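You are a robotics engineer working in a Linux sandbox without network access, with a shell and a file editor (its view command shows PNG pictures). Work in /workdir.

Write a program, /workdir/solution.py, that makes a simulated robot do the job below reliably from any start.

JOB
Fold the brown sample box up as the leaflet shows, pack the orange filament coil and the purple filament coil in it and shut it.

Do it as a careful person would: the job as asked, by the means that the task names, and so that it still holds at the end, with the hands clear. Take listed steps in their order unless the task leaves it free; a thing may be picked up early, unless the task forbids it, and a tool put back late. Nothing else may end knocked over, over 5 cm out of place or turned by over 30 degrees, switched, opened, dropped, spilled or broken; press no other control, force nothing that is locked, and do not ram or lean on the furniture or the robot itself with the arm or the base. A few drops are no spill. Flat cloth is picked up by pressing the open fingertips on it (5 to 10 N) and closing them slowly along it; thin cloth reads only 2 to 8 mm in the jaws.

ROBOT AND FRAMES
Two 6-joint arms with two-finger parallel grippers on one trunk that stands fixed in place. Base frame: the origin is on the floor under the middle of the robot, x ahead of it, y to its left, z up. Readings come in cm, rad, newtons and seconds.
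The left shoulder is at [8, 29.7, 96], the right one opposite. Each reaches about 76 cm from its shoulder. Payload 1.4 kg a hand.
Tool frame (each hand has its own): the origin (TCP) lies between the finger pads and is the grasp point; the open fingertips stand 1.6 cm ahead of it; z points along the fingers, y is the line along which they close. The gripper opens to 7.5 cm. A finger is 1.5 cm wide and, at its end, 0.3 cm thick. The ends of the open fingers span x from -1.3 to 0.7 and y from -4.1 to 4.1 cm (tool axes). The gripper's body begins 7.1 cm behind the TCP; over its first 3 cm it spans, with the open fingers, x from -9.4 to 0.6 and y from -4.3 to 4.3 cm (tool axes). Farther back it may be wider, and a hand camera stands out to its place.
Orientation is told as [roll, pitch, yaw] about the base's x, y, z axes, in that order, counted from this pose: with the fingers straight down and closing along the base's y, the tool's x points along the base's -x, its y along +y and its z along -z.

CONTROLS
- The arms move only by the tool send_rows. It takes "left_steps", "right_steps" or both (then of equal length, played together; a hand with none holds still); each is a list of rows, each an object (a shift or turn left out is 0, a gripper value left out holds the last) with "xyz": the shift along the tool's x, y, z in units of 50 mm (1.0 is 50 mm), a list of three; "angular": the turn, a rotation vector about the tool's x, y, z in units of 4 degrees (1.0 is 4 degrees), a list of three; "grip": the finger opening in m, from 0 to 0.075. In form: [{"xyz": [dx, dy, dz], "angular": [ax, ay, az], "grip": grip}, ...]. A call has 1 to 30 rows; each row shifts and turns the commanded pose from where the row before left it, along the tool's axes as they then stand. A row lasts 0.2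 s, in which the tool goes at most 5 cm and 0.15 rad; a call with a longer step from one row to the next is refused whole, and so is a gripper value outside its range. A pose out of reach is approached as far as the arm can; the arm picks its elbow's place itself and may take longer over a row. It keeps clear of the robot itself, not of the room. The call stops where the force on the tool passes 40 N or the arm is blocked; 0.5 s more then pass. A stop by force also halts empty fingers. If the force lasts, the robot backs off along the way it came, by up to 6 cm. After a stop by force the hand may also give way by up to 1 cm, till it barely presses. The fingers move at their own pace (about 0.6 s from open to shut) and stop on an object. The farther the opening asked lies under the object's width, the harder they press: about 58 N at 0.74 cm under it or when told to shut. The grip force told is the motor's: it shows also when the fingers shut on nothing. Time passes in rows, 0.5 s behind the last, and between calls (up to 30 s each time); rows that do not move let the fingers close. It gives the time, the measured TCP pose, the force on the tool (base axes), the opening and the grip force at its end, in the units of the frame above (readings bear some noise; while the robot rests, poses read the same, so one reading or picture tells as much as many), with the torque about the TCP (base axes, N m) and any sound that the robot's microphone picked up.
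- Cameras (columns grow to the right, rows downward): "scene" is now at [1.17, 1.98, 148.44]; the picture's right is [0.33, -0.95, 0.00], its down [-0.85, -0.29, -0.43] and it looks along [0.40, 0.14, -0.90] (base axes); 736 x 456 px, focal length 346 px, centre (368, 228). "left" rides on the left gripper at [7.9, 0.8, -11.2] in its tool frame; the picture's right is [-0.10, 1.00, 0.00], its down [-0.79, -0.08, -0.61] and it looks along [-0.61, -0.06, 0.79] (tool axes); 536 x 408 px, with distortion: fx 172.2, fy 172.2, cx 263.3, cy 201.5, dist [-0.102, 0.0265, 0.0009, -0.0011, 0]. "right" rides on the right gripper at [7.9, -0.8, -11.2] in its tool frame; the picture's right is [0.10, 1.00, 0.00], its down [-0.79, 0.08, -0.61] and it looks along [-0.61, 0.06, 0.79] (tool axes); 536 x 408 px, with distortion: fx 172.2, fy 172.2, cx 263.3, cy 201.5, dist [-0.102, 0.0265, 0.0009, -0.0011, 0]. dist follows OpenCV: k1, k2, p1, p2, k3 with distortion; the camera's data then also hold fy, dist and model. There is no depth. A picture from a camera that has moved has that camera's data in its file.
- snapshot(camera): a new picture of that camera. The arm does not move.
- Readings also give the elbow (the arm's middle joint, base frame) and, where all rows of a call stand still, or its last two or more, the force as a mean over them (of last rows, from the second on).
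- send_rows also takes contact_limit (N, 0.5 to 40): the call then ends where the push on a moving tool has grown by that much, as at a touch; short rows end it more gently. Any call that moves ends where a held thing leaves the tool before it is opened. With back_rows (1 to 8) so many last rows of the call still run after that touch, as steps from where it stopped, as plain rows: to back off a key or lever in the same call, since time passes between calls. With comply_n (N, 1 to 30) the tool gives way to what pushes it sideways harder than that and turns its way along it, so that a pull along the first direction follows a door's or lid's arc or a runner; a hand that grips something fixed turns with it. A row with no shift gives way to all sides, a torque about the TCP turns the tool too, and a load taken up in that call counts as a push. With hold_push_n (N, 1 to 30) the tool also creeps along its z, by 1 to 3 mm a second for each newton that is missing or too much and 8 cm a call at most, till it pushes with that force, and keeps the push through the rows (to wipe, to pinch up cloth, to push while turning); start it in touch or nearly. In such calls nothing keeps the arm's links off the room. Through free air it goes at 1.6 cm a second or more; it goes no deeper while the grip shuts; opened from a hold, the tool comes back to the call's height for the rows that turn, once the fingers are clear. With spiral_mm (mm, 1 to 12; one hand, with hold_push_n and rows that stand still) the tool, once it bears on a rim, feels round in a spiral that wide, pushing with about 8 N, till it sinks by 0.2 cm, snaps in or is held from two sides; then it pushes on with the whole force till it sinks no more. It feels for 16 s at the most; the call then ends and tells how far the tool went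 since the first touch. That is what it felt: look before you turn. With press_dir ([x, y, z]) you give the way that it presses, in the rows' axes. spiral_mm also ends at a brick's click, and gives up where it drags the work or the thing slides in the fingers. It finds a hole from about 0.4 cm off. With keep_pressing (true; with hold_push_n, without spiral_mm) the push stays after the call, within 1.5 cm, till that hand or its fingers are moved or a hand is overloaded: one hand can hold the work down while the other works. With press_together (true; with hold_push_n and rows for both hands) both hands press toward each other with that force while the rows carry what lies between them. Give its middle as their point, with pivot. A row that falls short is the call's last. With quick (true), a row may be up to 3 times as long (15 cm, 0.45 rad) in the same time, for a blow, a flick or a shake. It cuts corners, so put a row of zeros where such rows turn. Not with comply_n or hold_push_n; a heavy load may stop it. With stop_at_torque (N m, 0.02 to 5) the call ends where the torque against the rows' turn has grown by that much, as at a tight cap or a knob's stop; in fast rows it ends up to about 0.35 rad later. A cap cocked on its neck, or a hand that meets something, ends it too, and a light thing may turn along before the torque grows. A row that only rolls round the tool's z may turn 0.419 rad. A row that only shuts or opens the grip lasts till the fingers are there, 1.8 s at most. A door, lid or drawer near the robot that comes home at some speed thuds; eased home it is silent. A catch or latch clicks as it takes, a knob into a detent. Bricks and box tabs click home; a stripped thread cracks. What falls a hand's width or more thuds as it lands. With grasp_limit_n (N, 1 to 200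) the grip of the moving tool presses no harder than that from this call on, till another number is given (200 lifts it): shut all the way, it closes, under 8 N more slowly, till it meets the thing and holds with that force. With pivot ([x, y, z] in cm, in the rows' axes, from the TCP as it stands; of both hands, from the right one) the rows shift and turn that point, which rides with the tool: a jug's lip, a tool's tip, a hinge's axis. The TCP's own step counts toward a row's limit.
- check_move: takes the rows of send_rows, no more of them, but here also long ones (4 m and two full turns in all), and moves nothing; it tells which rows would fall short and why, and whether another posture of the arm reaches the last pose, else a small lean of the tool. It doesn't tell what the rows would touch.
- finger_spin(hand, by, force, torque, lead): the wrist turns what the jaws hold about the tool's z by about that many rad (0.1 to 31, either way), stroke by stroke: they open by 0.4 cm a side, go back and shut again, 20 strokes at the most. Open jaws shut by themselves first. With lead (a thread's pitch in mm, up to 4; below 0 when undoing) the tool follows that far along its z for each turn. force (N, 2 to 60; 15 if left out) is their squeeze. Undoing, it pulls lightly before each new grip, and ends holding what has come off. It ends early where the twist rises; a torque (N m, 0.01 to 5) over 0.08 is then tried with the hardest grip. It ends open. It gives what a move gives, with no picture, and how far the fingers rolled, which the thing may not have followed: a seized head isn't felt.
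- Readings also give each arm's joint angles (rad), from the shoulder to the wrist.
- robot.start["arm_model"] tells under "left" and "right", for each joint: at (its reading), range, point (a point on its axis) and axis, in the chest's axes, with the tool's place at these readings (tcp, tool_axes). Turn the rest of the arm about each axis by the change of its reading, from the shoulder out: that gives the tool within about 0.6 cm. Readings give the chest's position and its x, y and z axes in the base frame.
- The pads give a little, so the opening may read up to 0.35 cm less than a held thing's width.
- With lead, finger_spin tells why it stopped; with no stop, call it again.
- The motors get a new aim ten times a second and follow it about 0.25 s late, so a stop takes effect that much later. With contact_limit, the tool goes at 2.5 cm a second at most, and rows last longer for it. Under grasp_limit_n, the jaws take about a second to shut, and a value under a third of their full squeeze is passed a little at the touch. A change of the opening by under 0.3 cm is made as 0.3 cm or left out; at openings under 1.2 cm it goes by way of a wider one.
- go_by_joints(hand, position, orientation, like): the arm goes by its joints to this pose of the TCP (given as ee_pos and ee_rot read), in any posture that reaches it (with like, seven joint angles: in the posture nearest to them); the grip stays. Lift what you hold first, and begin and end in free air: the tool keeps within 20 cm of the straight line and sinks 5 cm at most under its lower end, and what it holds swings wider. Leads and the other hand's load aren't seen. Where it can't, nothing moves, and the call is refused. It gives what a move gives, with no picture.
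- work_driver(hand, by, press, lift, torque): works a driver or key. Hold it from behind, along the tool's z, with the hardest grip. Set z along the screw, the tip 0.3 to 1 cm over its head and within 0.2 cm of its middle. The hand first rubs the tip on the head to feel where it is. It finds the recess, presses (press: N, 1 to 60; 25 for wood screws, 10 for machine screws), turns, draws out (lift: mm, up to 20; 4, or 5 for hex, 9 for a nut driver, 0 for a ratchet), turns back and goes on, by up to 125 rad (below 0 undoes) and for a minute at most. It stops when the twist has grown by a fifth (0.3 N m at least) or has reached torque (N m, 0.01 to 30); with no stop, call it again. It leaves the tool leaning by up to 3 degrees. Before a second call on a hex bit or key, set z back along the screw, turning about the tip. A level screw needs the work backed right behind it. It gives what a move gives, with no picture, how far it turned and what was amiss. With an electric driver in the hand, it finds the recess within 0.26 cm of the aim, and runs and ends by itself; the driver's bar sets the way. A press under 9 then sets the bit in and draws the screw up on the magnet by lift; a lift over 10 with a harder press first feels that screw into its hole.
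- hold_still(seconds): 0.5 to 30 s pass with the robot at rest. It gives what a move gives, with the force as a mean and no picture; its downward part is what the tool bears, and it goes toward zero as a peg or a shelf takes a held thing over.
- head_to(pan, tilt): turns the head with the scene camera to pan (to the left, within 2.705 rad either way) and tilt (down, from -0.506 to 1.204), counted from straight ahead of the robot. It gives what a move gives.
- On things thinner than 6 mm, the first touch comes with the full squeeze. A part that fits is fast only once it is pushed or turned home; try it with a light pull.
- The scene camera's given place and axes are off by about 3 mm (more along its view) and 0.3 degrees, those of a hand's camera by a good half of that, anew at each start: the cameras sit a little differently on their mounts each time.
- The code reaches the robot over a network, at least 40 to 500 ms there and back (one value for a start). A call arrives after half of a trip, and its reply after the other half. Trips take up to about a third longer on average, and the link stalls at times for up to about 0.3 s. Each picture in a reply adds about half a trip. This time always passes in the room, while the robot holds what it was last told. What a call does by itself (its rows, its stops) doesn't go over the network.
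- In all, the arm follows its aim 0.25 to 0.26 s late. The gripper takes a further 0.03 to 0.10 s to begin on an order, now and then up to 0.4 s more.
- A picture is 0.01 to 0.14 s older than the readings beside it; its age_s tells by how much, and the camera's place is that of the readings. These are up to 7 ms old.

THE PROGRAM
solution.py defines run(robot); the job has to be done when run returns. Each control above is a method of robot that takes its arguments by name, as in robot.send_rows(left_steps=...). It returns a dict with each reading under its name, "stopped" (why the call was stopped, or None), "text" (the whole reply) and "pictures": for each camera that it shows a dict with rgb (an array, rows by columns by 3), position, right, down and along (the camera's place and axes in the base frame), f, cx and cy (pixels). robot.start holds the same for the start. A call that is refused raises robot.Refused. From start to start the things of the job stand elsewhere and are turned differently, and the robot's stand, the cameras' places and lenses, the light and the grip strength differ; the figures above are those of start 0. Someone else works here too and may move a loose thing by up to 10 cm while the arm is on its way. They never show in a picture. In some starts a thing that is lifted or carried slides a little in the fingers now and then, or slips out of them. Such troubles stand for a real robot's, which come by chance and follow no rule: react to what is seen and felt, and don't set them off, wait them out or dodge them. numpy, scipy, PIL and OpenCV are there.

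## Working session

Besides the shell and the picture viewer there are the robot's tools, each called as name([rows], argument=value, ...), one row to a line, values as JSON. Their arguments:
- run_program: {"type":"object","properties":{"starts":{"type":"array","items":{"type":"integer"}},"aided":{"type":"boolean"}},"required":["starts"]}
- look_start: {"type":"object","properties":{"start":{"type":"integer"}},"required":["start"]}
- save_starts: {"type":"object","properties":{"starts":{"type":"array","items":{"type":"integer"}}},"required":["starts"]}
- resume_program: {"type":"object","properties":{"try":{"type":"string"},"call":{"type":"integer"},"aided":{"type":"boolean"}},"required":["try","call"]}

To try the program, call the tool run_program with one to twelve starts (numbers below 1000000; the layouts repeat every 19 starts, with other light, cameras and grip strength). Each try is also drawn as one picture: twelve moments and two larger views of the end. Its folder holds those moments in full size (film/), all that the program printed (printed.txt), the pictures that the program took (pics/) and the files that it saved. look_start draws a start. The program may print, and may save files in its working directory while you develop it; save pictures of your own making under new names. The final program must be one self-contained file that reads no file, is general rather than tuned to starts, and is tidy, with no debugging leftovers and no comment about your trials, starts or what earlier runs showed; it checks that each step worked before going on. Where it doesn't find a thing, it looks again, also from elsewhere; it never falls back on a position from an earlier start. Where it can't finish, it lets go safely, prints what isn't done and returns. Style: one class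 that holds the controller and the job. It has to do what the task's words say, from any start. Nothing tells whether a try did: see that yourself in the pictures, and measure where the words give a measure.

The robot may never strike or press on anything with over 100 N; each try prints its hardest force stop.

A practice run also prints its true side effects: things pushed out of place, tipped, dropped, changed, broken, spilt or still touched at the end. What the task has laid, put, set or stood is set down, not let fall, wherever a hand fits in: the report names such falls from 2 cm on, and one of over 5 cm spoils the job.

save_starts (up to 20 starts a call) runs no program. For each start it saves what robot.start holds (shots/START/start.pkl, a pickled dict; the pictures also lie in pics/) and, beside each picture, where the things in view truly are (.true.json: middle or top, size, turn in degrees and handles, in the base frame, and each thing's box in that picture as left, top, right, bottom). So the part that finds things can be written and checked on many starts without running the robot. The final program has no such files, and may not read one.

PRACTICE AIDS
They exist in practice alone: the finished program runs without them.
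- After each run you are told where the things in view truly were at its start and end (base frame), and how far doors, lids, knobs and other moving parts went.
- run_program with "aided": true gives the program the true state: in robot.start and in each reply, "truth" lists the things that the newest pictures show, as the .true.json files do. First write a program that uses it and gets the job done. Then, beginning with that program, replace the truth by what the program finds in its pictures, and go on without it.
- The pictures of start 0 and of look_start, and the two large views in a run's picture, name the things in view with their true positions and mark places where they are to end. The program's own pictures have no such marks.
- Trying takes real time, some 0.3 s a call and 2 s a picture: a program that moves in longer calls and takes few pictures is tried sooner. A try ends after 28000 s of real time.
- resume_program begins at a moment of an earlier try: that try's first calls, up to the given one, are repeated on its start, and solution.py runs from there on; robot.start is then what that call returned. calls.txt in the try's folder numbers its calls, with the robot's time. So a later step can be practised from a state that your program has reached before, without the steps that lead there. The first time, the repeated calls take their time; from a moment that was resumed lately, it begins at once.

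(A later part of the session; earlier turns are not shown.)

```bash
cd /workdir && cat src/c_job.py
```

```text
    # ---- trying a step till it has worked ----

    def achieve(self, aim, done, step, unsure=None, tries=4):
        """Repeat a step till its aim is met. After a halt, let go and find the box anew; unsure gives
        the angle and spread of the folds that the halted step may have changed."""
        for _ in range(tries):
            if done():
                return
            try:
                step()
                self.wary = True
            except Halted:
                for name, guess in (unsure or {}).items():
                    self.expect(name, *guess)
                before = self.state[BOX].copy()
                self.locate(np.arange(-30, 31, 3))
                self.wary = self.off_place(before) > 2
        if not done():
            raise Stuck(aim)

    # ---- sliding the box ----

    def on_floor(self, hand, u, v, height, press=0.0, step=None):
        """The shut fingertips over the box's floor, so far from its middle towards that hand, leaning from the other."""
        side = 1 if hand == "left" else -1
        pitch = np.interp(self.point(u, side * v, 0)[0], [27, 34], [-10, 15])  # near the trunk, the camera must stay clear of it
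        return self.at((u, side * v, height), lean(0, -90 * side, 28, pitch), 0, push=(0, 0, -press), step=step)

    def hold_floor(self, hand, u, v):
        self.swing(**{hand: self.on_floor(hand, u, v + 1.5, 10)})
        self.look(hand)
        self.move(**{hand: [self.on_floor(hand, u, v, 2), self.on_floor(hand, u, v, CARD, step=0.7),
                            self.on_floor(hand, u, v, CARD, 4)]})
        self.insist(**{hand: [self.on_floor(hand, u, v, CARD, 17 if hand == "left" else 8)]})

    def leave_floor(self, hand, u, v, away=1.5):
        self.move(**{hand: [self.on_floor(hand, u, v, CARD), self.on_floor(hand, u, v + 1.5, 10),
                            self.on_floor(hand, u, v + away, 10 + away / 7)]})

    def carry(self, hand, place):
        """Slide the box, which that hand holds, to this x, y and yaw."""
        position, rotation = self.aimed(hand)
        tip, rotation = self.local(position + rotation @ TIPS), yawed(-self.state[2]) @ rotation
        self.state[BOX] = place
        self.loosen(0.5, 1.5)
        self.move(1.5, **{hand: [self.at(tip, rotation)]})

    def drag_box(self, place):
        """Press the fingertips on the blank and slide it towards this x, y and yaw; turning it takes both hands."""
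        slant, most = 11 * np.sin(np.radians(self.state[2])), 5 if self.fold(("side", 1)) < 20 else 2
        u = dict(zip(HANDS, np.clip(40 - self.state[0] + np.array([slant, -slant]), -5, most)))
        misses = {hand: self.solve(hand, *self.on_floor(hand, u[hand], 11, CARD)[:2])[1] for hand in HANDS}
        hands = HANDS if max(misses.values()) < 0.3 else [min(HANDS, key=misses.get)]

        def pressing(height, press=0.0, step=None):
            return {hand: self.on_floor(hand, u[hand], 11 if hands == HANDS else 5, height,
                                        press * (9 if hand == "left" else 7), step) for hand in hands}

        def through(*stages):
            self.move(**{hand: [stage[hand] for stage in stages] for hand in hands})

        self.swing(**pressing(9))
        for hand in hands:
            self.look(hand)
        start = self.state[BOX].copy()
        way = np.clip(place - start, -40, 40) * [1, 1, hands == HANDS]
        through(pressing(8), pressing(2), pressing(CARD, step=0.7), pressing(CARD, 1))
        stages = [pressing(CARD, 1, 1.5)]
        for part in steps(0, 1, 1 / max(np.linalg.norm(way * [1, 1, 0.2]), 1)):
            self.state[BOX] = start + part * way
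            stages.append({hand: point._replace(push=point.push + 4.2 * unit(point.position - stages[-1][hand].position))
                           for hand, point in pressing(CARD, 1, 1.5).items()})
        through(*stages[1:])
        through(pressing(CARD), pressing(9))
        self.loosen(1, 3 if hands == HANDS else 7)
        self.look(hands[0])
        if "right" in hands:
            self.stand_by("right")

    def shift_box(self, place):
        """Take the box by the top of a side wall and slide it to this x, y and yaw."""
        side = 1 if self.state[0] + place[0] < 72 else -1

        def across(out, up, grip, step=None):
            return self.at((side * (7.65 + out), 1.5, up), lean(-90), grip, step=step)

        self.stand_by("right")
        self.swing(left=across(0, 9, 4))
        self.look("left")
        self.move(left=[across(0, 8, 4), across(0, 4.2, 4, 1.2), across(0, 4.2, 0.3), across(0, 4.2, 0)])
        self.check_grasp("left")
        self.carry("left", place)
        self.move(left=[across(0, 4.2, 3.5), across(0.3, 9, 4)])
        self.loosen(0.5, 1.5)
        self.look("left")

    def bring_box(self, place, slack=3.5):
        for _ in range(4):
            if self.off_place(place) > slack:
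                (self.shift_box if self.clicks else self.drag_box)(place)

    def stand_by(self, hand):
        """Wait high up beside the box, out of the other hand's way."""
        self.swing(**{hand: self.at((0, 14, 12), lean(0), 0) if hand == "left" else self.above(32, -25, 14, lean(0), 0)})

    # ---- raising a panel from the table ----

    def jaws(self, name, inner, roll, gap, grip=None, press=0.0, step=None, even=False):
        """The left jaws across a crease: the inner fingertip so far out and up from it, the outer one raised by roll."""
        crease = CREASES[name]
        outward = np.append(polar(1, crease.bearing), 0)
        aside = -np.sign(lean(crease.yaw)[:, 1] @ outward) * gap / 2
        point = self.at(np.append(crease.place, inner[1]) + inner[0] * outward, lean(crease.yaw, crease.bearing, roll),
                        gap if grip is None else grip, aside, (0, 0, -press), step)
        return point._replace(contact=TIPS) if even else point

    def most_roll(self, name, inner, gap):
        joints = self.aim["left"]
        for roll in range(15, CREASES[name].roll + 1, 5):
            joints, miss = self.solve("left", *self.jaws(name, inner, roll + 2, gap)[:2], joints)
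            if miss > 0.3:
                return max(roll - 5, 15)
        return roll

    def review(self, name, angle, spread, shift=0.4):
        """Look at a panel that has just been let go."""
        if self.unsure["left"]:
            self.anchor("left")
        self.expect(name, angle, spread)
        self.loosen(shift, 2 * shift)
        self.look("left")

    def pry(self, name):
        """Pinch the panel between its crease and its edge and roll the hand, so that it stays up a little."""
        out, up = polar(CREASES[name].width, self.fold(name))
        gap, most = min(out + 1.9, 7.5), min(self.most_roll(name, (0, CARD), out), 45)
        inner, level = out + 0.55 - gap, -2.3
        landed = self.jaws(name, (inner, CARD), level, gap, press=11, even=True)
        self.move(left=[self.jaws(name, (inner, 1.4 + up), level, gap), self.jaws(name, (inner, CARD), level, gap, step=0.5)])
        self.move(left=[landed] + [landed._replace(grip=grip, step=ONE_ROW) for grip in steps(gap, out - 0.2, 0.45)]
                  + [self.jaws(name, (-0.3, CARD), roll, out + 0.1, out - (0.5 if roll < 24 else 0.8),
                               min(17, 11 + 2 * (roll + 3)), ONE_ROW)
                     for roll in np.r_[[level + 1] * 3, steps(level + 1, 16, 3.2), steps(16, most, 5)]])
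        self.move(left=[self.jaws(name, (-0.3, 0.6), most, 7.5), self.jaws(name, (-0.5, 4), 0.7 * most, 7.5),
                        self.jaws(name, (-1, 5.5), -2, 7.5)])
        self.review(name, self.fold(name) + 10, 8)

    def bend(self, name, angle, place):
        """Clamp the raised panel's edge, slide the box to its place by it, and lay the panel over to this angle."""
        width, start = CREASES[name].width, self.fold(name)
        out, up = polar(width, start)
        depth = min(up - 0.1, 2.4)
        radius = width - depth

        def clamped(angle):
            inner = polar(radius, angle) + polar(CARD / 2, angle + 90) + [0, CARD / 2]
            return self.jaws(name, inner, angle - 90, CARD, 0, 3, ONE_ROW)

        path = [self.jaws(name, (out - 6, up + 1.5), 0, 7.5), self.jaws(name, (out - 6, up - depth + 0.3), 0, 7.5, step=1)]
        for rising in np.arange(start, 89, 8):
            edge, gap = polar(width, rising), min(depth / np.tan(np.radians(rising)), out) + CARD
            path.append(self.jaws(name, (edge[0] + 0.15 - gap, edge[1] - depth + 0.15), 0, gap, press=3, step=ONE_ROW))
        self.move(left=path + [clamped(90)])
        self.check_grasp("left")
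        if self.off_place(place) > 0.7:
            self.carry("left", place)
        angle = min(angle, 90 + self.most_roll(name, polar(radius, 135), CARD))
        self.move(left=[clamped(a) for a in steps(90, angle, 5)])
        self.wait(2)
        rest = 0.6 * angle - 5
        out, up = polar(width, rest)
        self.move(left=[clamped(a) for a in steps(angle, 82, 7)]
                  + [self.jaws(name, (out - 5, up - 1.5), 0, 7.5, step=1), self.jaws(name, (out - 5, up + 1.5), 0, 7.5)])
        self.review(name, rest, 10, 0.7)

    def press_over(self, name, angle):
        """With one fingertip holding the box down behind the crease, lay the panel over with the other."""
        width, press = CREASES[name].width, 20
        out, up = polar(width, self.fold(name))
        behind = min(6.7 - out, width + 0.8)
        roll = min(self.most_roll(name, (-behind, CARD), 4), 35)
        radius = min(behind * np.sin(np.radians(roll)), width - 1.2)

        def pressing(angle):
            span = polar(radius, angle) + polar(CARD / 2, angle - 90) + [behind, -0.3]
            return self.jaws(name, (-behind, 0.45), bearing_of(span), np.hypot(*span),
                             press=press, step=ONE_ROW, even=True)

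        path = [self.jaws(name, (-behind, up + 1.5), 2, 7.5), self.jaws(name, (-behind, CARD), 2, 7.5, step=1.2),
                self.jaws(name, (-behind, CARD), 2, 7.5, press=press)]
        shut = behind * np.cos(np.radians(roll)) + CARD
        path += [self.jaws(name, (-behind, CARD + 0.15 * part), 2 + part * (roll - 2), 7.5 + part ** 2 * (shut - 7.5),
                           press=press, step=ONE_ROW) for part in steps(0, 1, 0.11)]
        self.move(left=path + [pressing(a) for a in steps(90 + roll, angle, 5)])
        self.wait(2)
        rest = 0.6 * angle - 8
        self.move(left=[self.jaws(name, (-behind, CARD), 15, 7.5, press=15, step=1),
                        self.jaws(name, (-behind, CARD), 2, 7.5, step=1), self.jaws(name, (-behind, width + 1.5), 2, 7.5)])
        self.review(name, rest, 10, 0.7)

    def crease(self, name, least, rest, place):
        """With the box at this place, work a panel up step by step towards the rest angle."""
        if self.fold(name) < 22:
            cramped = (self.state[0] - place[0]) * polar(1, CREASES[name].bearing)[0] > 1.5  # the hand leans out over the panel
            self.bring_box(place, 1.5 if cramped else 3.5)
        self.swing(left=self.jaws(name, (-1, 9), -2, 7.5))
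        self.move(left=[self.jaws(name, (-1, 4 + polar(3, self.fold(name))[1]), -2, 7.5)])
        self.look("left")
        if self.off_place(place) > 6 and self.fold(name) < 22:
            raise Halted("the box has been moved")
        presses = 0
        for _ in range(7):
            if self.fold(name) >= least or presses == 2:
                break
            try:
                if self.fold(name) < 22:
                    self.pry(name)
                elif self.fold(name) < 46:
                    self.bend(name, min(130, (rest + 5) / 0.6), place)
                else:
                    self.press_over(name, min((rest + 10) / 0.6 + 10 * presses, 178))
                    presses += 1
            except Halted:
                self.back_off("left", 9)
                self.review(name, self.fold(name) + 10, 12, 0.8)
        self.move(left=[self.jaws(name, (-3, 9), 0, 7.5)])
        self.review(name, self.fold(name), 5)

    def raise_panel(self, name, least, rest, place):
        self.achieve(f"a panel does not stay up: {name}", lambda: self.fold(name) > least - 5,
                     lambda: self.crease(name, least, rest, place), {name: (0.6 * rest, 10)})

    def lay_side(self, side):
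        """While the right hand holds the box down, lay a side wall over onto the floor, so that it springs back upright."""
        name, hold = ("side", side), (-0.75 - 1.75 * side, 4)

        def touching(out, up, inward=0.0, down=0.0, step=None):
            return self.at((side * (7.65 + out), 4, up), lean(-90, -90, 18), 0, push=(-side * inward, 0, -down), step=step)

        out, force, inside = polar(5.8, self.fold(name))[0], 3.0, -3.7
        self.swing(left=touching(out + 2, 10))
        self.hold_floor("right", *hold)
        self.move(left=[touching(out + 2, 9), touching(out + 2, 4), touching(out + 0.4, 4, step=0.8),
                        touching(0.4, 4, 1.5, step=0.7), touching(-1.5, 3.6, force, step=0.6),
                        touching(inside, 3.1, force, 1, 0.5)])
        with suppress(Halted):
            for _ in range(4):
                short = side * self.tip("left")[0] - 7.65 - inside
                if short < 0.2:
                    break
                force += min(1.2 * short, 1.5)
                self.move(left=[touching(inside, 3.1, force, 1)])
            self.move(left=[touching(inside, 2.9, force, 3, 0.3)])
            self.wait(1)
        self.move(left=[touching(inside, 3.3, step=1), touching(-2, 4.2), touching(1.5, 4.5), touching(1.5, 10)])
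        self.leave_floor("right", *hold, 27)
        for end in (-1, 1):
            self.expect(("ear", side, end), -2, 4)
        self.review(name, 80, 5, 0.5)

    def raise_side(self, side):
        name = ("side", side)
        self.raise_panel(name, 48, 70, (self.far_x if side > 0 else self.near_x, 17, 0))
        with suppress(Stuck):
            self.achieve("", lambda: self.fold(name) > 76, lambda: self.lay_side(side), {name: (70, 6)}, 2)
        self.achieve("a side wall does not stay up", lambda: self.fold(name) > 68, lambda: self.lay_side(side), {name: (70, 6)}, 2)

    # ---- the ears ----

    def on_ear(self, ear, angle, height, grip, press=0.0, step=None):
        """The jaws across an ear that stands at this angle, the fingertips so far up its side wall."""
        _, side, end = ear
        rotation, shift = panel_frames({("side", side): min(self.fold(("side", side)) + 5, 90), ear: angle})[ear]
        x, z = np.array([0, side * end, 0]), np.array([-side, 0, 0])
        tip = rotation @ [side * (7.65 + height), end * (7.82 + (3.4 if side < 0 else 4.4)), 0] + shift
        tool = np.array([x, np.cross(z, x), z]).T @ about([0, 1, 0], -20 * (side > 0))
        return self.at(tip, rotation @ tool, grip, push=(0, 0, -press), step=step)

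    def twist_ear(self, hand, ear, angle, press):
        """Pinch an ear from above and turn it this far in, so that it springs back to about a right angle."""
< truncated lines 282-526 >
...elf.hold_floor("right", 1, -2)
        if self.fold("back") < 10:
            self.lift_back()
        back, lid = self.fold("back"), self.fold("lid")
        self.move(left=self.beyond_lid())
        self.move(left=[self.nudging("left", lid_face(a, lid + 4, np.interp(a, [30, 70], [13, 7])), 52, (-1.5, 0), ONE_ROW)
                        for a in np.r_[steps(back - 8, 93, 4), 93, 93]])
        self.expect("back", 33, 4.1)
        self.expect("lid", 1, 2)
        self.move(left=[self.nudging("left", lid_face(a, lid, radius), 52) for a, radius in ((65, 7), (45, 11))]
                  + self.beyond_lid()[::-1])
        self.leave_floor("right", 1, -2, 27)
        self.look("right")

    def on_lid(self, lid, force, step=0.6):
        return self.nudging("left", lid_face(90, lid, 6), 42, -polar(force, lid - 5), step)

    def lower_lid(self):
        """With the right hand against the front wall, push the back wall upright and the lid half down."""
        back, rest = self.fold("back"), self.fold("lid")
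        self.move(right=[self.nudging("right", (-11, 4.6), 52), self.nudging("right", (-8.6, 4.6), 52, step=0.7)],
                  left=self.beyond_lid() + [self.nudging("left", lid_face(back - 5, rest, 6.5), 62)])
        for back, lid, radius, roll, force, dip in ((back, 0, 6, 62, 1, 0), (65, 8, 5, 62, 2, 5), (80, 10, 4.6, 60, 3, 10),
                                                    (90, 18, 4.5, 56, 3, 20), (90, 32, 4.8, 52, 3, 25), (90, 46, 5.4, 47, 2.5, 30)):
            self.move(left=[self.nudging("left", lid_face(back, max(lid, rest), radius), roll, -polar(force, dip), 0.6)],
                      right=[self.nudging("right", (-8.55, 4.6), 52, (0.4 * polar(force, dip)[0], 0))])
        self.move(left=[self.on_lid(58, 2)])
        self.move(right=[self.nudging("right", (-12.5, 5.5), 52), self.nudging("right", (-14, 13), 45)])
        self.expect("back", 89, 1.5)
        self.expect("lid", 62, 4.1)
        self.expect("flap", self.fold("flap") + 3, 3)
        self.loosen(0.8, 2)
        self.glance("right")
        if self.fold("lid") < 48:
            raise Halted("the lid does not come down")

    def tuck_flap(self):
        """Fold the flap under with the right fingertips and lead it down behind the front wall."""
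        def guiding(lid, flap, push=(0, 0), step=0.5):
            return self.nudging("right", lid_face(90, lid, 3.4, flap), 32, push, step)

        start, rest = self.fold("lid"), self.fold("flap")
        self.move(right=[guiding(start, rest - 30, step=2), guiding(start, rest - 4)])
        for lid, flap, push, force in ((start, rest + 12, (1, 0), 2), (start, 98, (2, 0), 2.5), (start + 1, 114, (2.5, 0), 3),
                                       (71, 112, (2.5, -0.5), 4), (76, 106, (2, -1), 5)):
            self.move(right=[guiding(lid, flap, push)], left=[self.on_lid(lid - start + 58, force)])
        self.move(left=[self.on_lid(76, 5)],
                  right=[self.nudging("right", (-8.5, 7.8), 35, step=0.6), self.nudging("right", (-14, 12), 45)])
        self.expect("lid", 80, 4.1)
        self.expect("flap", 95, 6)
        self.loosen(0.6, 2)
        self.glance("right")
        if self.fold("flap") < 80:
            raise Halted("the flap is not behind the front wall")

    def press_lid(self):
        def pressing(lid, force, step=None):
            return self.nudging("right", lid_face(90, lid, 13.5), 30, (0, -force), step)

        self.move(right=[self.nudging("right", (-9, 13), 35), pressing(70, 0)])
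        self.insist(right=[pressing(90, 4, 0.5)], left=[self.on_lid(90, 4, 0.3)])
        self.insist(right=[pressing(90, 9)])
        self.wait(3)
        self.move(left=[self.on_lid(90, 0), self.nudging("left", (7, 13), 30)])
        self.move(right=[pressing(90, 0), self.nudging("right", (-5.5, 8), 30, step=0.5), self.nudging("right", (-14, 14), 45)])
        self.wait(3)

    def lid_lies_level(self):
        """Whether the lid hides the coils, and its green print comes as near to the front wall as on a shut box."""
        camera = self.rectified("right", self.picture("right"))
        along = np.arange(-6.5, 6, 0.2)
        grid = np.array([[self.point(u, v, 5.85) for u in np.arange(-4, 4, 0.2)] for v in along])
        view = cv2.remap(colour_features(camera.rgb), project(camera, grid).astype(np.float32), None, cv2.INTER_LINEAR)
        green, lit = view[..., 2] - view[..., 1] / 2, view[..., 0] > np.median(view[..., 0]) - 0.5
        printed = (np.maximum(green - np.percentile(green[lit], 25), 0) * lit).mean(1)
        return printed[along < -3.6].max() > 0.12 and (green < np.median(green) - 0.5).mean() < 0.04

    def close_lid(self):
        self.bring_box(self.lid_place)
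        self.swing(left=self.beyond_lid()[0], right=self.nudging("right", (-15, 10), 45))
        self.look("right")
        with suppress(Halted):
            self.lower_lid()
            self.tuck_flap()
            self.press_lid()
            self.is_shut = self.lid_lies_level()
        if not self.is_shut:
            self.expect("back", 45, 10)
            self.expect("lid", 20, 10)
            self.insist(right=[self.nudging("right", (-14, 14), 45)])
            self.insist(left=self.beyond_lid()[::-1])
            raise Halted("the lid has not stayed shut")

    # ---- the coils ----

    def on_coil(self, middle, bearing, pitch, height, grip=None, step=None, press=0.0):
        """The right jaws across a coil's wall, on its right as seen along a bearing."""
        return self.above(*(middle + polar(COIL_WALL, bearing - 90)), height, lean(bearing, pitch=pitch), grip, step, press)

    def from_shoulder(self, place):
        return place - self.arms["right"].points[0, :2]

    def reaching(self, middle, least=None):
        """The bearing of a place from the right shoulder, and the least pitch with which the hand reaches a coil there."""
        bearing = bearing_of(self.from_shoulder(middle))
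        if least is None:  # near the trunk, the camera must stay clear of it
            least = np.interp(np.linalg.norm(self.from_shoulder(middle)), [20, 30], [-10, 15])
        for pitch in np.maximum(least, [least, 15, 25, 31, 37, 42, 47]):
            if max(self.solve("right", *self.on_coil(middle, bearing, pitch, height)[:2])[1] for height in (0.4, 7)) < 0.1:
                break
        return bearing, pitch

    def take_coil(self, colour):
        """Go over a coil, see where it lies now, and lift it by its wall; gives the hand's pitch."""
        for _ in range(3):
            aim = self.coils[colour]
            bearing, pitch = self.reaching(aim)
            self.swing(right=self.on_coil(aim - polar(max(pitch - 15, 0) / 6, bearing), bearing, pitch, 9, 5.5))
            middle = find_coil(self.rectified("right", self.picture("right")), colour)
            if middle is None and self.wary:
                raise Halted("the coil is not where it was")
            self.coils[colour] = aim if middle is None else middle
            if np.linalg.norm(self.coils[colour] - aim) < 3:
                break
        grasp = (self.coils[colour], *self.reaching(self.coils[colour]))
        self.move(right=[self.on_coil(*grasp, 7, 5.5), self.on_coil(*grasp, 3), self.on_coil(*grasp, 0.3, step=1)])
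        self.move(right=[self.on_coil(*grasp, 0.3, 0)] * 7, grasp_limit_n=30)
        self.check_grasp("right", 1.1, 2.6)
        self.move(right=[self.on_coil(*grasp, 2.5, step=1)])
        self.check_grasp("right", 1.1, 2.6)
        return grasp[2]

    def set_coil(self, middle, bearing, pitch, base):
        """Lower the held coil onto what lies so high, and let go."""
        place = (middle, bearing, pitch)
        self.insist(right=[self.on_coil(*place, base + 2, step=1.5), self.on_coil(*place, base + 0.3, step=0.7, press=2)])
        self.move(right=[self.on_coil(*place, base + 0.3, 2.7)] * 3 + [self.on_coil(*place, 10, step=1.5)], grasp_limit_n=200)

    def room(self, middle):
        """The free room round a coil at this place, to the box and to where it and the right fingers will be at work."""
        rotations, shifts = placed_panels(self.state)
        box = np.vstack([SIDES[name][0] @ rotation[:2, :2].T + shift[:2] for name, rotation, shift in zip(NAMES, rotations, shifts)])
        x, y, _ = self.front_place
        zones = [[(a, b) for a in xs for b in (low, 60)]
                 for xs, low in (((self.far_x - 14, self.near_x + 14), -4), ((x - 11.5, x + 11.5), y - 16.5), ((x - 2, x + 7), y - 22))]
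        return -max(cv2.pointPolygonTest(cv2.convexHull(np.float32(points)), tuple(map(float, middle)), True)
                    for points in [box] + zones) - COIL_RADIUS

    def put_aside(self, colour):
        """Move a coil to the nearest free spot on the table."""
        def cost(spot):
            crowded = max(1.5 - self.room(spot), 0) + sum(max(13.5 - np.linalg.norm(spot - self.coils[other]), 0)
                                                         for other in COILS if other != colour)
            reach, present = (np.linalg.norm(self.from_shoulder(place)) for place in (spot, self.coils[colour]))
            return np.linalg.norm(spot - self.coils[colour]) + 8 * (crowded + max(min(present, 27) - reach, 0))

        self.find_coils(*COILS)
        spot = min((np.array([x, y]) for x in np.arange(self.table.near + 6, 58) for y in np.arange(self.table.right + 3.5, 0)), key=cost)
        place = (spot, *self.reaching(spot, self.take_coil(colour)))
        self.move(right=[self.on_coil(*place, 3)])
        self.set_coil(*place, 0)
        self.find_coils(*COILS)

    def clear_coils(self):
        self.find_coils(*COILS)
        for colour in COILS:
            with suppress(Stuck):
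                self.achieve("", lambda: self.room(self.coils[colour]) > -0.3, lambda: self.put_aside(colour), tries=3)

    def off_middle(self, colour):
        """Where a coil lies, in (u, v) from its place in the box."""
        return self.local([*self.coils[colour], TABLE])[:2] - COIL_PLACE

    def check_coil(self, colour, base):
        """From over the box, see where this coil has got to."""
        camera = self.picture("right")
        self.track("right", camera)
        middle = find_coil(self.rectified("right", camera), colour, base)
        if middle is None:
            self.find_coils(colour)
        else:
            self.coils[colour] = middle

    def centre_coil(self, colour, base):
        """Push a coil that lies in the box to the middle, from within its ring."""
        off = self.off_middle(colour)
        path = [(off, 9, 2.5), (off, base + 0.6, 1.5), (-2.9 * unit(off), base + 0.6, 0.6), (np.zeros(2), base + 1, 1), (np.zeros(2), 10, 2.5)]
        points = [self.at((*(COIL_PLACE + place), height), lean(0, pitch=20), 0, step=step) for place, height, step in path]
        self.swing(right=points[0])
        self.move(right=points[1:])
        self.check_coil(colour, base)

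    def pack_coil(self, colour, base):
        if np.abs(self.off_middle(colour)).max() < 4:
            return self.centre_coil(colour, base)
        try:
            pitch = self.take_coil(colour)
            self.move(right=[self.on_coil(self.coils[colour], self.reaching(self.coils[colour])[0], pitch, 10)])
            self.swing(right=self.on_coil(self.point(*COIL_PLACE, 0)[:2], self.state[2], pitch, 10))
            self.check_grasp("right", 1.1, 2.6)
            self.look("right")
        except Halted:
            if 1.1 < self.gap("right") < 2.6 and self.grip["right"] == 0:
                back = (self.coils[colour], *self.reaching(self.coils[colour]))
                self.swing(right=self.on_coil(*back, 10))
                self.set_coil(*back, 0)
            self.find_coils(colour)
            raise
        middle = self.point(*COIL_PLACE, 0)[:2]
        self.move(right=[self.on_coil(middle, self.state[2], pitch, 8)])
        self.set_coil(middle, self.state[2], pitch, base)
        self.check_coil(colour, base)

    # ---- the job ----

    def lay_out(self):
        """Find the things, learn the arms' errors from the blank, and choose where the box is worked."""
        self.state[BOX] = 40, 10, 0
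        self.table = find_table(self.locate(np.arange(-180, 180, 3)))
        self.near_x = max(38, self.table.near + 13)
        self.far_x = np.clip(self.table.far - 17, 33, min(self.near_x, 42))
        front_x = max(38, self.table.near + 8.5)
        self.front_place, self.lid_place = (front_x, 8 - 0.6 * (front_x - 38), 0), (front_x, 6, 0)
        x, y = np.clip(self.state[:2] - [3, 0], [30, 8], [42, 22])
        for k in range(2):
            self.swing(left=self.above(x, y + 12 + 3 * k, 10 - 4 * k, lean(-10 - 40 * k, -30, 15 + 20 * k), 0),
                       right=self.above(x, y - 22 - 3 * k, 14 - 3 * k, lean(30 + 30 * k, 60, 30 + 10 * k), 0))
            for hand in HANDS:
                self.glance(hand)
        self.back_off("left")
        self.clear_coils()
        place = (self.far_x, 19, 0)
        self.achieve("the blank cannot be brought within reach", lambda: self.off_place(place) < 2.5,
                     lambda: self.bring_box(place, 2.5))

    def fold_up(self):
        far, near = (self.far_x, 10, 0), (self.near_x, 10, 0)
        ears = [("ear", side, 1) for side in (-1, 1)]
        self.raise_panel("inner", 37, 45, (self.far_x, 19, 0))
        for side in (1, -1):
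            self.raise_side(side)
        self.clear_coils()
        self.fold_ears()
        self.fold_front()
        with suppress(Stuck):
            self.achieve("", lambda: min(map(self.fold, ears)) >= 86, self.tuck_ears, {ear: (80, 7) for ear in ears}, 2)
        self.raise_panel("flap", 64, 72, far)
        self.raise_panel(("wing", 1), 86, 88, far)
        self.raise_panel(("wing", -1), 86, 88, near)
        self.achieve("the back wall does not come up", lambda: self.fold("back") > 22, self.raise_back, {"back": (25, 5)})

    def pack(self):
        self.find_coils(*COILS)
        for level, colour in enumerate(sorted(COILS, key=lambda colour: self.coils[colour][0])):
            self.achieve(f"the {colour} coil is not in the box", lambda: np.abs(self.off_middle(colour)).max() < 1.2,
                         lambda: self.pack_coil(colour, CARD + level * COIL_HEIGHT), tries=7)

    def shut(self):
        self.achieve("the lid does not stay shut", lambda: self.is_shut, self.close_lid,
                     {"back": (55, 9), "lid": (45, 12), "flap": (70, 6)})

    def work(self):
        stages = [("laying out the blank", self.lay_out), ("folding the box", self.fold_up),
                  ("packing the coils", self.pack), ("shutting the box", self.shut)]
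        try:
            while stages:
                stages[0][1]()
                stages.pop(0)
        except (Stuck, Halted, self.robot.Refused) as trouble:
            print(f"Not done: {', '.join(name for name, _ in stages)} ({trouble}).")
        with suppress(Halted, self.robot.Refused):
            self.park(*HANDS)
```

```bash
cd /workdir && sed -n 278,530p src/c_job.py
```

```text
        return self.at(tip, rotation @ tool, grip, push=(0, 0, -press), step=step)

    def twist_ear(self, hand, ear, angle, press):
        """Pinch an ear from above and turn it this far in, so that it springs back to about a right angle."""
        start, height = max(self.fold(ear), -10), 3.9
        gap = min(3.5 + 0.12 * (start - self.fold(ear)), 7.5)
        self.swing(**{hand: self.on_ear(ear, start, 9, gap)})
        self.look(hand)
        self.move(**{hand: [self.on_ear(ear, start, 6.5, gap), self.on_ear(ear, start, height, gap, step=1),
                            self.on_ear(ear, start, height, 0.3), self.on_ear(ear, start, height, 0)]})
        self.check_grasp(hand)
        self.move(**{hand: [self.on_ear(ear, a, height, 0, np.interp(a, [0, 70], [0, press]), ONE_ROW)
                            for a in steps(start, angle, 6)]})
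        rest = 0.6 * angle - 5
        self.move(**{hand: [self.on_ear(ear, a, height, 0, press, ONE_ROW) for a in steps(angle, rest, 7)]
                     + [self.on_ear(ear, rest, height, 3), self.on_ear(ear, rest, 9, 3)]})
        self.expect(ear, rest - 8, 8)
        self.expect(("side", ear[1]), self.fold(("side", ear[1])), 3)
        self.loosen(0.7, 3)
        self.look(hand)

    def on_inner(self, u, radius, grip, step=None, front=0.0, roll=None, force=0.0):
        """The right jaws across the inner wall, so far up it; it stands on the front wall's end and leans by roll."""
        roll = self.fold("top") + self.fold("inner") - 93 if roll is None else roll
        out, up = polar(5.81, front) + polar(0.68, front + self.fold("top")) + polar(radius, 90 + roll)
        return self.at((u, -8.15 - out, CARD / 2 + up), lean(0, -90, roll, 12 if u else 22), grip,
                       push=(0, *polar(force, 90 - front)), step=step)

    def take_inner(self, u):
        self.swing(right=raised(self.on_inner(u, 8, 4.5), 6))
        self.look("right")
        self.move(right=[self.on_inner(u, 7.5, 4.5), self.on_inner(u, 3.6, 4.5, 1.2), self.on_inner(u, 3.6, 0.3),
                         self.on_inner(u, 3.6, 0)])
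        self.check_grasp("right")

    def leave_inner(self, u):
        self.move(right=[self.on_inner(u, 3.6, 4.5), self.on_inner(u, 8, 4.5), raised(self.on_inner(u, 8, 4.5), 6)])

    def fold_three_ears(self, ears):
        """The right hand holds the box by its inner wall while the left one turns these ears in."""
        place = (self.front_place[0], 16, 0)
        self.bring_box(place, 6.5)
        self.stand_by("left")
        self.take_inner(5)
        self.carry("right", place)
        for ear in ears:
            for _ in range(2):
                if self.fold(ear) < EAR_IN:
                    self.twist_ear("left", ear, 160 if ear[2] > 0 else 152, 3)
        self.stand_by("left")
        self.carry("right", self.front_place)
        self.leave_inner(5)

    def fold_last_ear(self, ear):
        """The left hand holds the box down while the right one turns this ear in."""
        self.bring_box(self.front_place)
        self.hold_floor("left", 0, 11)
        self.twist_ear("right", ear, 150, 0)
        self.swing(right=self.at((0, -20, 13), lean(0, 90, 30), 0))
        self.leave_floor("left", 0, 11)

    def fold_ears(self):
        *ears, last = ("ear", 1, 1), ("ear", -1, 1), ("ear", -1, -1), ("ear", 1, -1)
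        self.achieve("the ears do not stay in", lambda: min(map(self.fold, ears)) >= EAR_IN,
                     lambda: self.fold_three_ears(ears), {ear: (50, 10) for ear in ears})
        self.achieve("the last ear does not stay in", lambda: self.fold(last) >= EAR_IN,
                     lambda: self.fold_last_ear(last), {last: (50, 10)})

    # ---- the front wall ----

    def lift_front(self):
        """Lift the front wall by the inner wall, so that it stays half up."""
        self.take_inner(0)
        start = self.fold("top") + self.fold("inner") - 93
        self.move(right=[self.on_inner(0, 3.6, 0, ONE_ROW, a, np.interp(a, [0, 52, 77], [start, 8, 17]), 3.5)
                         for a in steps(0, 77, 4)])
        self.move(right=[self.on_inner(0, 3.6, 0, ONE_ROW, a, np.interp(a, [40, 77], [-6, 17])) for a in steps(77, 40, 6)]
                  + [self.on_inner(0, 3.6, 4.5, None, 39, -7), self.on_inner(0, 8, 4.5, None, 39, -7)])
        self.expect("front", 38, 6)
        self.expect("inner", self.fold("inner") + 5, 4)

    def straddle(self, outer, inner, push, step):
        """One right fingertip outside the front wall, the other over the inner wall, both given as (v, w)."""
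        span = np.subtract(inner, outer)
        gap, roll = np.hypot(*span), bearing_of(span)
        return self.at((1, *outer), lean(0, 90, roll, 10), gap, -gap / 2, (0, *push), step)._replace(contact=TIPS)

    def folding(self, height, top, total, radius, ahead, down):
        """The outer fingertip so high on the upright front wall, the inner one so far along the inner wall."""
        return self.straddle((-8.3, height), inner_face(90, top, total, radius), (ahead, -down), 0.4)

    def on_front(self, height, grip, press=0.0, pitch=10, step=0.5):
        """The right jaws across the folded front wall."""
        return self.at((1, -7.8, height), lean(0, pitch=pitch), grip, push=(0, 0, -press), step=step)

    def raise_front(self):
        """Push the front wall upright and begin to fold the inner wall over."""
        def pushing(front, off=0.0, force=0.0, step=None):
            total, roll = self.fold("top") + self.fold("inner"), np.interp(front, [0, 60], [52, 62])
            if total > 72:  # the inner wall already hangs over the box, so the front wall itself takes the push
                outer = [-8.3 - off, CARD / 2] + polar(3.5, 180 - front)
                return self.straddle(outer, outer + polar(6.6, 58), (force, 0), step)
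            inner = inner_face(front, self.fold("top"), total + 5 * force, 4) - [off, 0]
            return self.straddle(inner - polar(np.clip(inner[1] - 2.6, CARD, 6.2), roll), inner, (force, 0), step)

        self.swing(right=raised(pushing(self.fold("front"), 4), 7))
        self.move(right=[pushing(self.fold("front"), 4)])
        self.look("right")
        start = self.fold("front")
        if start < 22:
            raise Halted("the front wall has not come up")
        self.move(right=[pushing(start, 3.5), pushing(start, step=1)]
                  + [pushing(a, 0, 1.5, ONE_ROW) for a in steps(start, 88, 3.5)])
        self.move(right=[self.folding(3.6, 25, 58, 3, 3, 1), self.folding(3.6, 28, 64, 2.2, 2, 3)])
        self.expect("front", 89, 2)
        self.expect("top", self.fold("top") + 4, 3)
        self.expect("inner", max(self.fold("inner"), 58), 4)
        for side in (-1, 1):
            self.expect(("ear", side, -1), 92, 3)

    def on_back_ears(self, height, gap, press=0.0, step=None):
        """The open left fingers laid across the top edges of both back ears."""
        v = 7.82 + polar(3.7, (self.fold(("ear", -1, 1)) + self.fold(("ear", 1, 1))) / 2)[0]
        return self.at((0, v - 1.7, height - 0.3), lean(-90, -90, 55), gap, push=(0, -0.22 * press, -press), step=step)

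    def pull_sides(self):
        """Press on the back ears and draw them together, which stands the side walls upright."""
        self.move(left=[self.on_floor("left", 1, 2.5, CARD), self.on_floor("left", 1, 4, 10), self.on_back_ears(10, 7.5)])
        self.glance("left")
        self.move(left=[self.on_back_ears(7.5, 7.5), self.on_back_ears(6.2, 7.5, 0, 0.5), self.on_back_ears(6.2, 7.5, 8, 0.5)])
        self.move(left=[self.on_back_ears(6.2 - 0.7 * part, 7.5 - 2.4 * part, 10, ONE_ROW) for part in steps(0, 1, 0.15)])

    def lock_inner(self):
        """Fold the top and the inner wall over, pinch that to the front wall, and press its tabs home with the palm."""
        self.insist(right=[self.folding(2.8, 50, 90, 1.9, 4, 5), self.folding(2.2, 70, 112, 1.9, 5, 10)])
        for slope, radius, ahead, down in ((38, 1.9, 5, 16), (45, 2.1, 5, 18), (55, 2.4, 4, 16), (65, 2.8, 2, 10), (75, 3.2, 2, 8)):
            v, w = inner_face(90, 90, 90 + slope, radius)
            self.insist(right=[self.folding(w - (v + 8.3) / np.tan(np.radians(slope)), 90, 90 + slope, radius, ahead, down)])
        self.insist(right=[self.on_front(1.3, 2.3, 4, 25, 1), self.on_front(0.7, 2, 7, 30)])
        for gap, press in ((0.95, 13), (1.0, 16), (0.9, 18), (0.95, 20), (1.05, 20)):
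            self.insist(right=[self.on_front(0.6, 0, 8, 30)] * 6)
            locked = self.clicks  # one more press after the click seats the wall fully
            self.insist(right=[self.on_front(0.6, gap, 8, 30)] * 2 + [self.on_front(0.6, gap, 8, 42, 1)])
            with suppress(Halted):
                for pitch in (48, 53):
                    self.move(right=[self.on_front(0.8, gap, press, pitch, 1)._replace(contact=PALM)] * 4)
            if locked:
                break
        self.insist(right=[self.on_front(0.8, 1.3, 3, 30, 1), self.on_front(1.5, 1.3, 0, 10, 1)],
                    left=[self.on_back_ears(6.5, 6), self.on_back_ears(10, 6)])
        if not self.clicks:
            raise Halted("the tabs have not clicked home")
        self.leave_front()

    def leave_front(self):
        self.move(right=[self.on_front(1.5, 3.5), self.on_front(9, 3.5, step=2)])

    def close_front(self):
        self.bring_box(self.front_place)
        self.hold_floor("left", 1, 2.5)
        if self.fold("front") < 22:
            self.lift_front()
        self.raise_front()
        self.pull_sides()
        self.lock_inner()

    def fold_front(self):
        unsure = {"front": (40, 9), "inner": (65, 10), **{("ear", side, 1): (70, 5) for side in (-1, 1)}}
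        self.achieve("the inner wall's tabs do not click home", lambda: self.clicks, self.close_front, unsure)
        for name, angle in (("front", 90), ("top", 85), ("inner", 95)):
            self.expect(name, angle, 0.7)
        for side in (-1, 1):
            self.expect(("side", side), 90, 1)
            self.expect(("ear", side, -1), 90, 0.5)
            self.expect(("ear", side, 1), 70, 6)
        self.loosen(0.6, 2)

    def tuck_ear(self, side):
        """Sweep a back ear round and pinch it against its side wall, so that it stays at a right angle."""
        def sweeping(angle, height=4.0, grip=None, step=ONE_ROW):
            along, across = polar(4.2, angle)
            gap = min(across + np.interp(angle, [140, 180], [0.9, 0]) + 2 * CARD, 7.5)
            return self.at((side * (7.35 - across + gap / 2), 8.62 + along, height), lean(-90, -90, 27),
                           gap if grip is None else grip, step=step)

        ear = ("ear", side, 1)
        self.swing(left=sweeping(max(self.fold(ear) - 25, 15), 9.5))
        self.look("left")
        start = max(self.fold(ear) - 25, 15)
        self.move(left=[sweeping(start, 7, step=2.5), sweeping(start, step=1.2)]
                  + [sweeping(a) for a in steps(start, 180, 6)] + [sweeping(180, grip=0)] * 4)
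        self.move(left=[sweeping(a) for a in steps(180, 85, 12)] + [sweeping(80, 9.5, step=2.5)])
        self.expect(ear, 97, 6)
        self.look("left")

    def tuck_ears(self):
        """The right hand holds the box by its front wall while the left one sets the back ears."""
        self.swing(right=self.on_front(9, 3.5))
        self.look("right")
        self.move(right=[self.on_front(7.5, 3.5, step=2), self.on_front(1.5, 3.5, step=1.2), self.on_front(1.5, 0.9),
                         self.on_front(1.5, 0, 3)])
        self.check_grasp("right", 0.5)
        if self.off_place(self.front_place) > 2:
            self.carry("right", self.front_place)
        for side in (-1, 1):
            if self.fold(("ear", side, 1)) < 86:
                self.tuck_ear(side)
        self.stand_by("left")
        self.carry("right", (self.far_x, 10, 0))
        self.leave_front()
        self.stand_by("right")

    # ---- the back wall and the lid ----

    def on_flap(self, back, roll, radius, grip, step=None):
        """The left jaws across the flap while the back wall and the lid stand at this angle."""
        out, up = polar(21.14, back) + polar(radius, 90 + roll)
        return self.at((0, 8.15 + out, CARD / 2 + up), lean(0, 90, roll, 15), grip, step=step)

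    def nudging(self, hand, place, roll, push=(0, 0), step=None):
        """The shut fingertips at (v, w), pointing towards the other hand by roll."""
        return self.at((0, *place), lean(0, -90 if hand == "left" else 90, roll, 10), 0, push=(0, *push), step=step)

    def lift_back(self):
        """Lift the back wall and the lid by the flap, so that they stay up a little."""
        self.swing(left=self.on_flap(0, self.fold("flap") - 90, 9, 4.5))
        self.look("left")
        start = self.fold("flap") - 90
        self.move(left=[self.on_flap(0, start, 6.5, 4.5), self.on_flap(0, start, 3, 4.5, 1.2), self.on_flap(0, start, 3, 0.3),
                        self.on_flap(0, start, 3, 0)])
        self.check_grasp("left")
        self.move(left=[self.on_flap(a, start + 0.9 * a, 3, 0, ONE_ROW) for a in steps(0, 62, 3)])
        self.move(left=[self.on_flap(a, start + 0.9 * a, 3, 0, ONE_ROW) for a in steps(62, 31, 4)]
                  + [self.on_flap(30, start + 28, 3, 4.5), self.on_flap(30, start + 28, 8, 4.5), self.on_flap(30, 0, 11, 4.5)])
        self.expect("back", 16, 3)
        self.expect("lid", 1, 2)
        self.look("left")

    def beyond_lid(self):
        """The way of the left fingertips from above, round the flap and down behind the lid."""
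        back, lid = self.fold("back"), self.fold("lid")
        return [self.nudging("left", lid_face(back + 12, lid, 24), 20, step=3),
                self.nudging("left", lid_face(back - 8, lid, 21), 52), self.nudging("left", lid_face(back - 8, lid, 13), 52)]

    def raise_back(self):
        """While the right hand holds the box down, push the back wall upright once."""
        self.bring_box(self.lid_place, 2)
        self.swing(left=self.on_flap(self.fold("back"), -15, 9, 4.5))
        self.hold_floor("right", 1, -2)
        if self.fold("back") < 10:
            self.lift_back()
        back, lid = self.fold("back"), self.fold("lid")
        self.move(left=self.beyond_lid())
```

```bash
cd /workdir && python3 tr.py 069_start223 176 190 t | cut -c1-420; cat tr.py | head -40
```

```text
#176 R(5.0,-20.8,11.2) d(0,-0.2,-0.2) F(0,2,-2) g4.5
DONE 176 the ears do not stay in |
#177 L(-0.2,12.6,9.9) d(-0.1,0.2,-0.3) F(6,0,-1) g0.0
#178 see l 0.78 err(-0.5,0.2,0.4) inner:43/38
#179 L(0,11.0,0.3) d(-0.3,-0.1,-0.1) F(0,-1,6) g0.0
#180 L(0,11.0,0.3) d(-0.7,0,-0.5) F(3,0,17) g0.0
#181 R(9.0,-12.0,9.1) d(-0.3,0.1,0.5) F(-10,-5,-1) g3.5
#182 see r 0.56 err(0.0,0.1,0.9)
#183 R(8.2,-12.2,4.0) d(0.9,0.3,1.5) F(0,0,1) g0.0
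HALT 183 fold_last_ear twist_ear check_grasp : the jaws do not hold what they should
#184 L(-0.1,11.0,15.6) d(-0.1,-0.3,0.1) F(1,-2,-1) g0.0
#185 R(8.0,-12.3,15.3) d(-0.9,-0.8,-1.2) F(3,1,-1) g0.0 MISS 1.1
#186 L(-12.2,39.4,20.0) d(0.3,0.3,0.9) F(3,3,2) g0.0 R(-13.9,-46.5,20.0) d(0.1,-0.1,0.3) F(3,0,3) g0.0
#187 see s 0.81 err(-0.5,0.2,-0.3) EfF:44/0
#188 L(-0.1,12.6,10.0) d(0,-0.1,-0.1) F(0,0,3) g0.0
#189 see l 0.74 err(-0.5,0.1,0.0) EfF:44/0
#190 L(0,11.0,0.3) d(-0.2,0,-0.1) F(1,0,6) g0.0
import sys,re,glob
# tr.py run from_call to_call [-s: keep see lines in full] ; prints only truth values that changed
run=sys.argv[1]; a=int(sys.argv[2]) if len(sys.argv)>2 else 0; b=int(sys.argv[3]) if len(sys.argv)>3 else 9999
flags=sys.argv[4] if len(sys.argv)>4 else ''
d=[p for p in sorted(glob.glob(f'/workdir/runs/{run}*')) if p.endswith(run)] or sorted(glob.glob(f'/workdir/runs/{run}*'))
last={}; box=None; n=0
for l in open(d[0]+'/trace.txt'):
    l=l.rstrip(); m=re.match(r'#(\d+)',l)
    if m: n=int(m[1])
    def vals(t): return {k:int(v) for k,v,q in re.findall(r'([A-Za-z]+)=(-?\d+)(\??)',t) if k!='t'}
    if '| box' in l:
        head,bx=l.split('| box'); 
        if 'TRUE' in head: head,tt=head.split('TRUE')
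        else:
            mm=re.search(r' (?!t=)[A-Za-z]+=-?\d',head); tt=head[mm.start():] if mm else ''; head=head[:mm.start()] if mm else head
        tv=vals(tt); ch=' '.join(f'{k}={tv.get(k,0)}' for k in {**last,**tv} if abs(tv.get(k,0)-last.get(k,0))>2)
        for k in {**last,**tv}:
            if abs(tv.get(k,0)-last.get(k,0))>2: last[k]=tv.get(k,0)
        p=[float(x) for x in re.findall(r'-?[\d.]+',bx)[:3]]; bt=''
        if box is None or max(abs(p[0]-box[0]),abs(p[1]-box[1]),abs(p[2]-box[2])/4)>.35 or 'tilt' in bx: box=p; bt=' box'+bx
        if ' see ' in head:
            ev=vals(head); e=[float(x) for x in re.findall(r'-?[\d.]+',head[head.rindex('('):])]
            sh=re.search(r'see (\w+) share ([\d.]+)',head)
            bad=' '.join(f'{k}:{ev.get(k,0)}/{tv.get(k,0)}' for k in {**ev,**tv} if abs(ev.get(k,0)-tv.get(k,0))>4)
            l=f'#{n} see {sh[1][0]} {sh[2]} err({e[0]-p[0]:.1f},{e[1]-p[1]:.1f},{e[2]-p[2]:.1f}) {bad} {ch}{bt}'
            if 's' in flags and not bad: continue
        else: l=re.sub(r' t=\d+','',head).rstrip()+' '+ch+bt
    elif l.startswith('      ') and 't' in flags: continue
    if a<=n<=b: print(l.strip()[:200])
```

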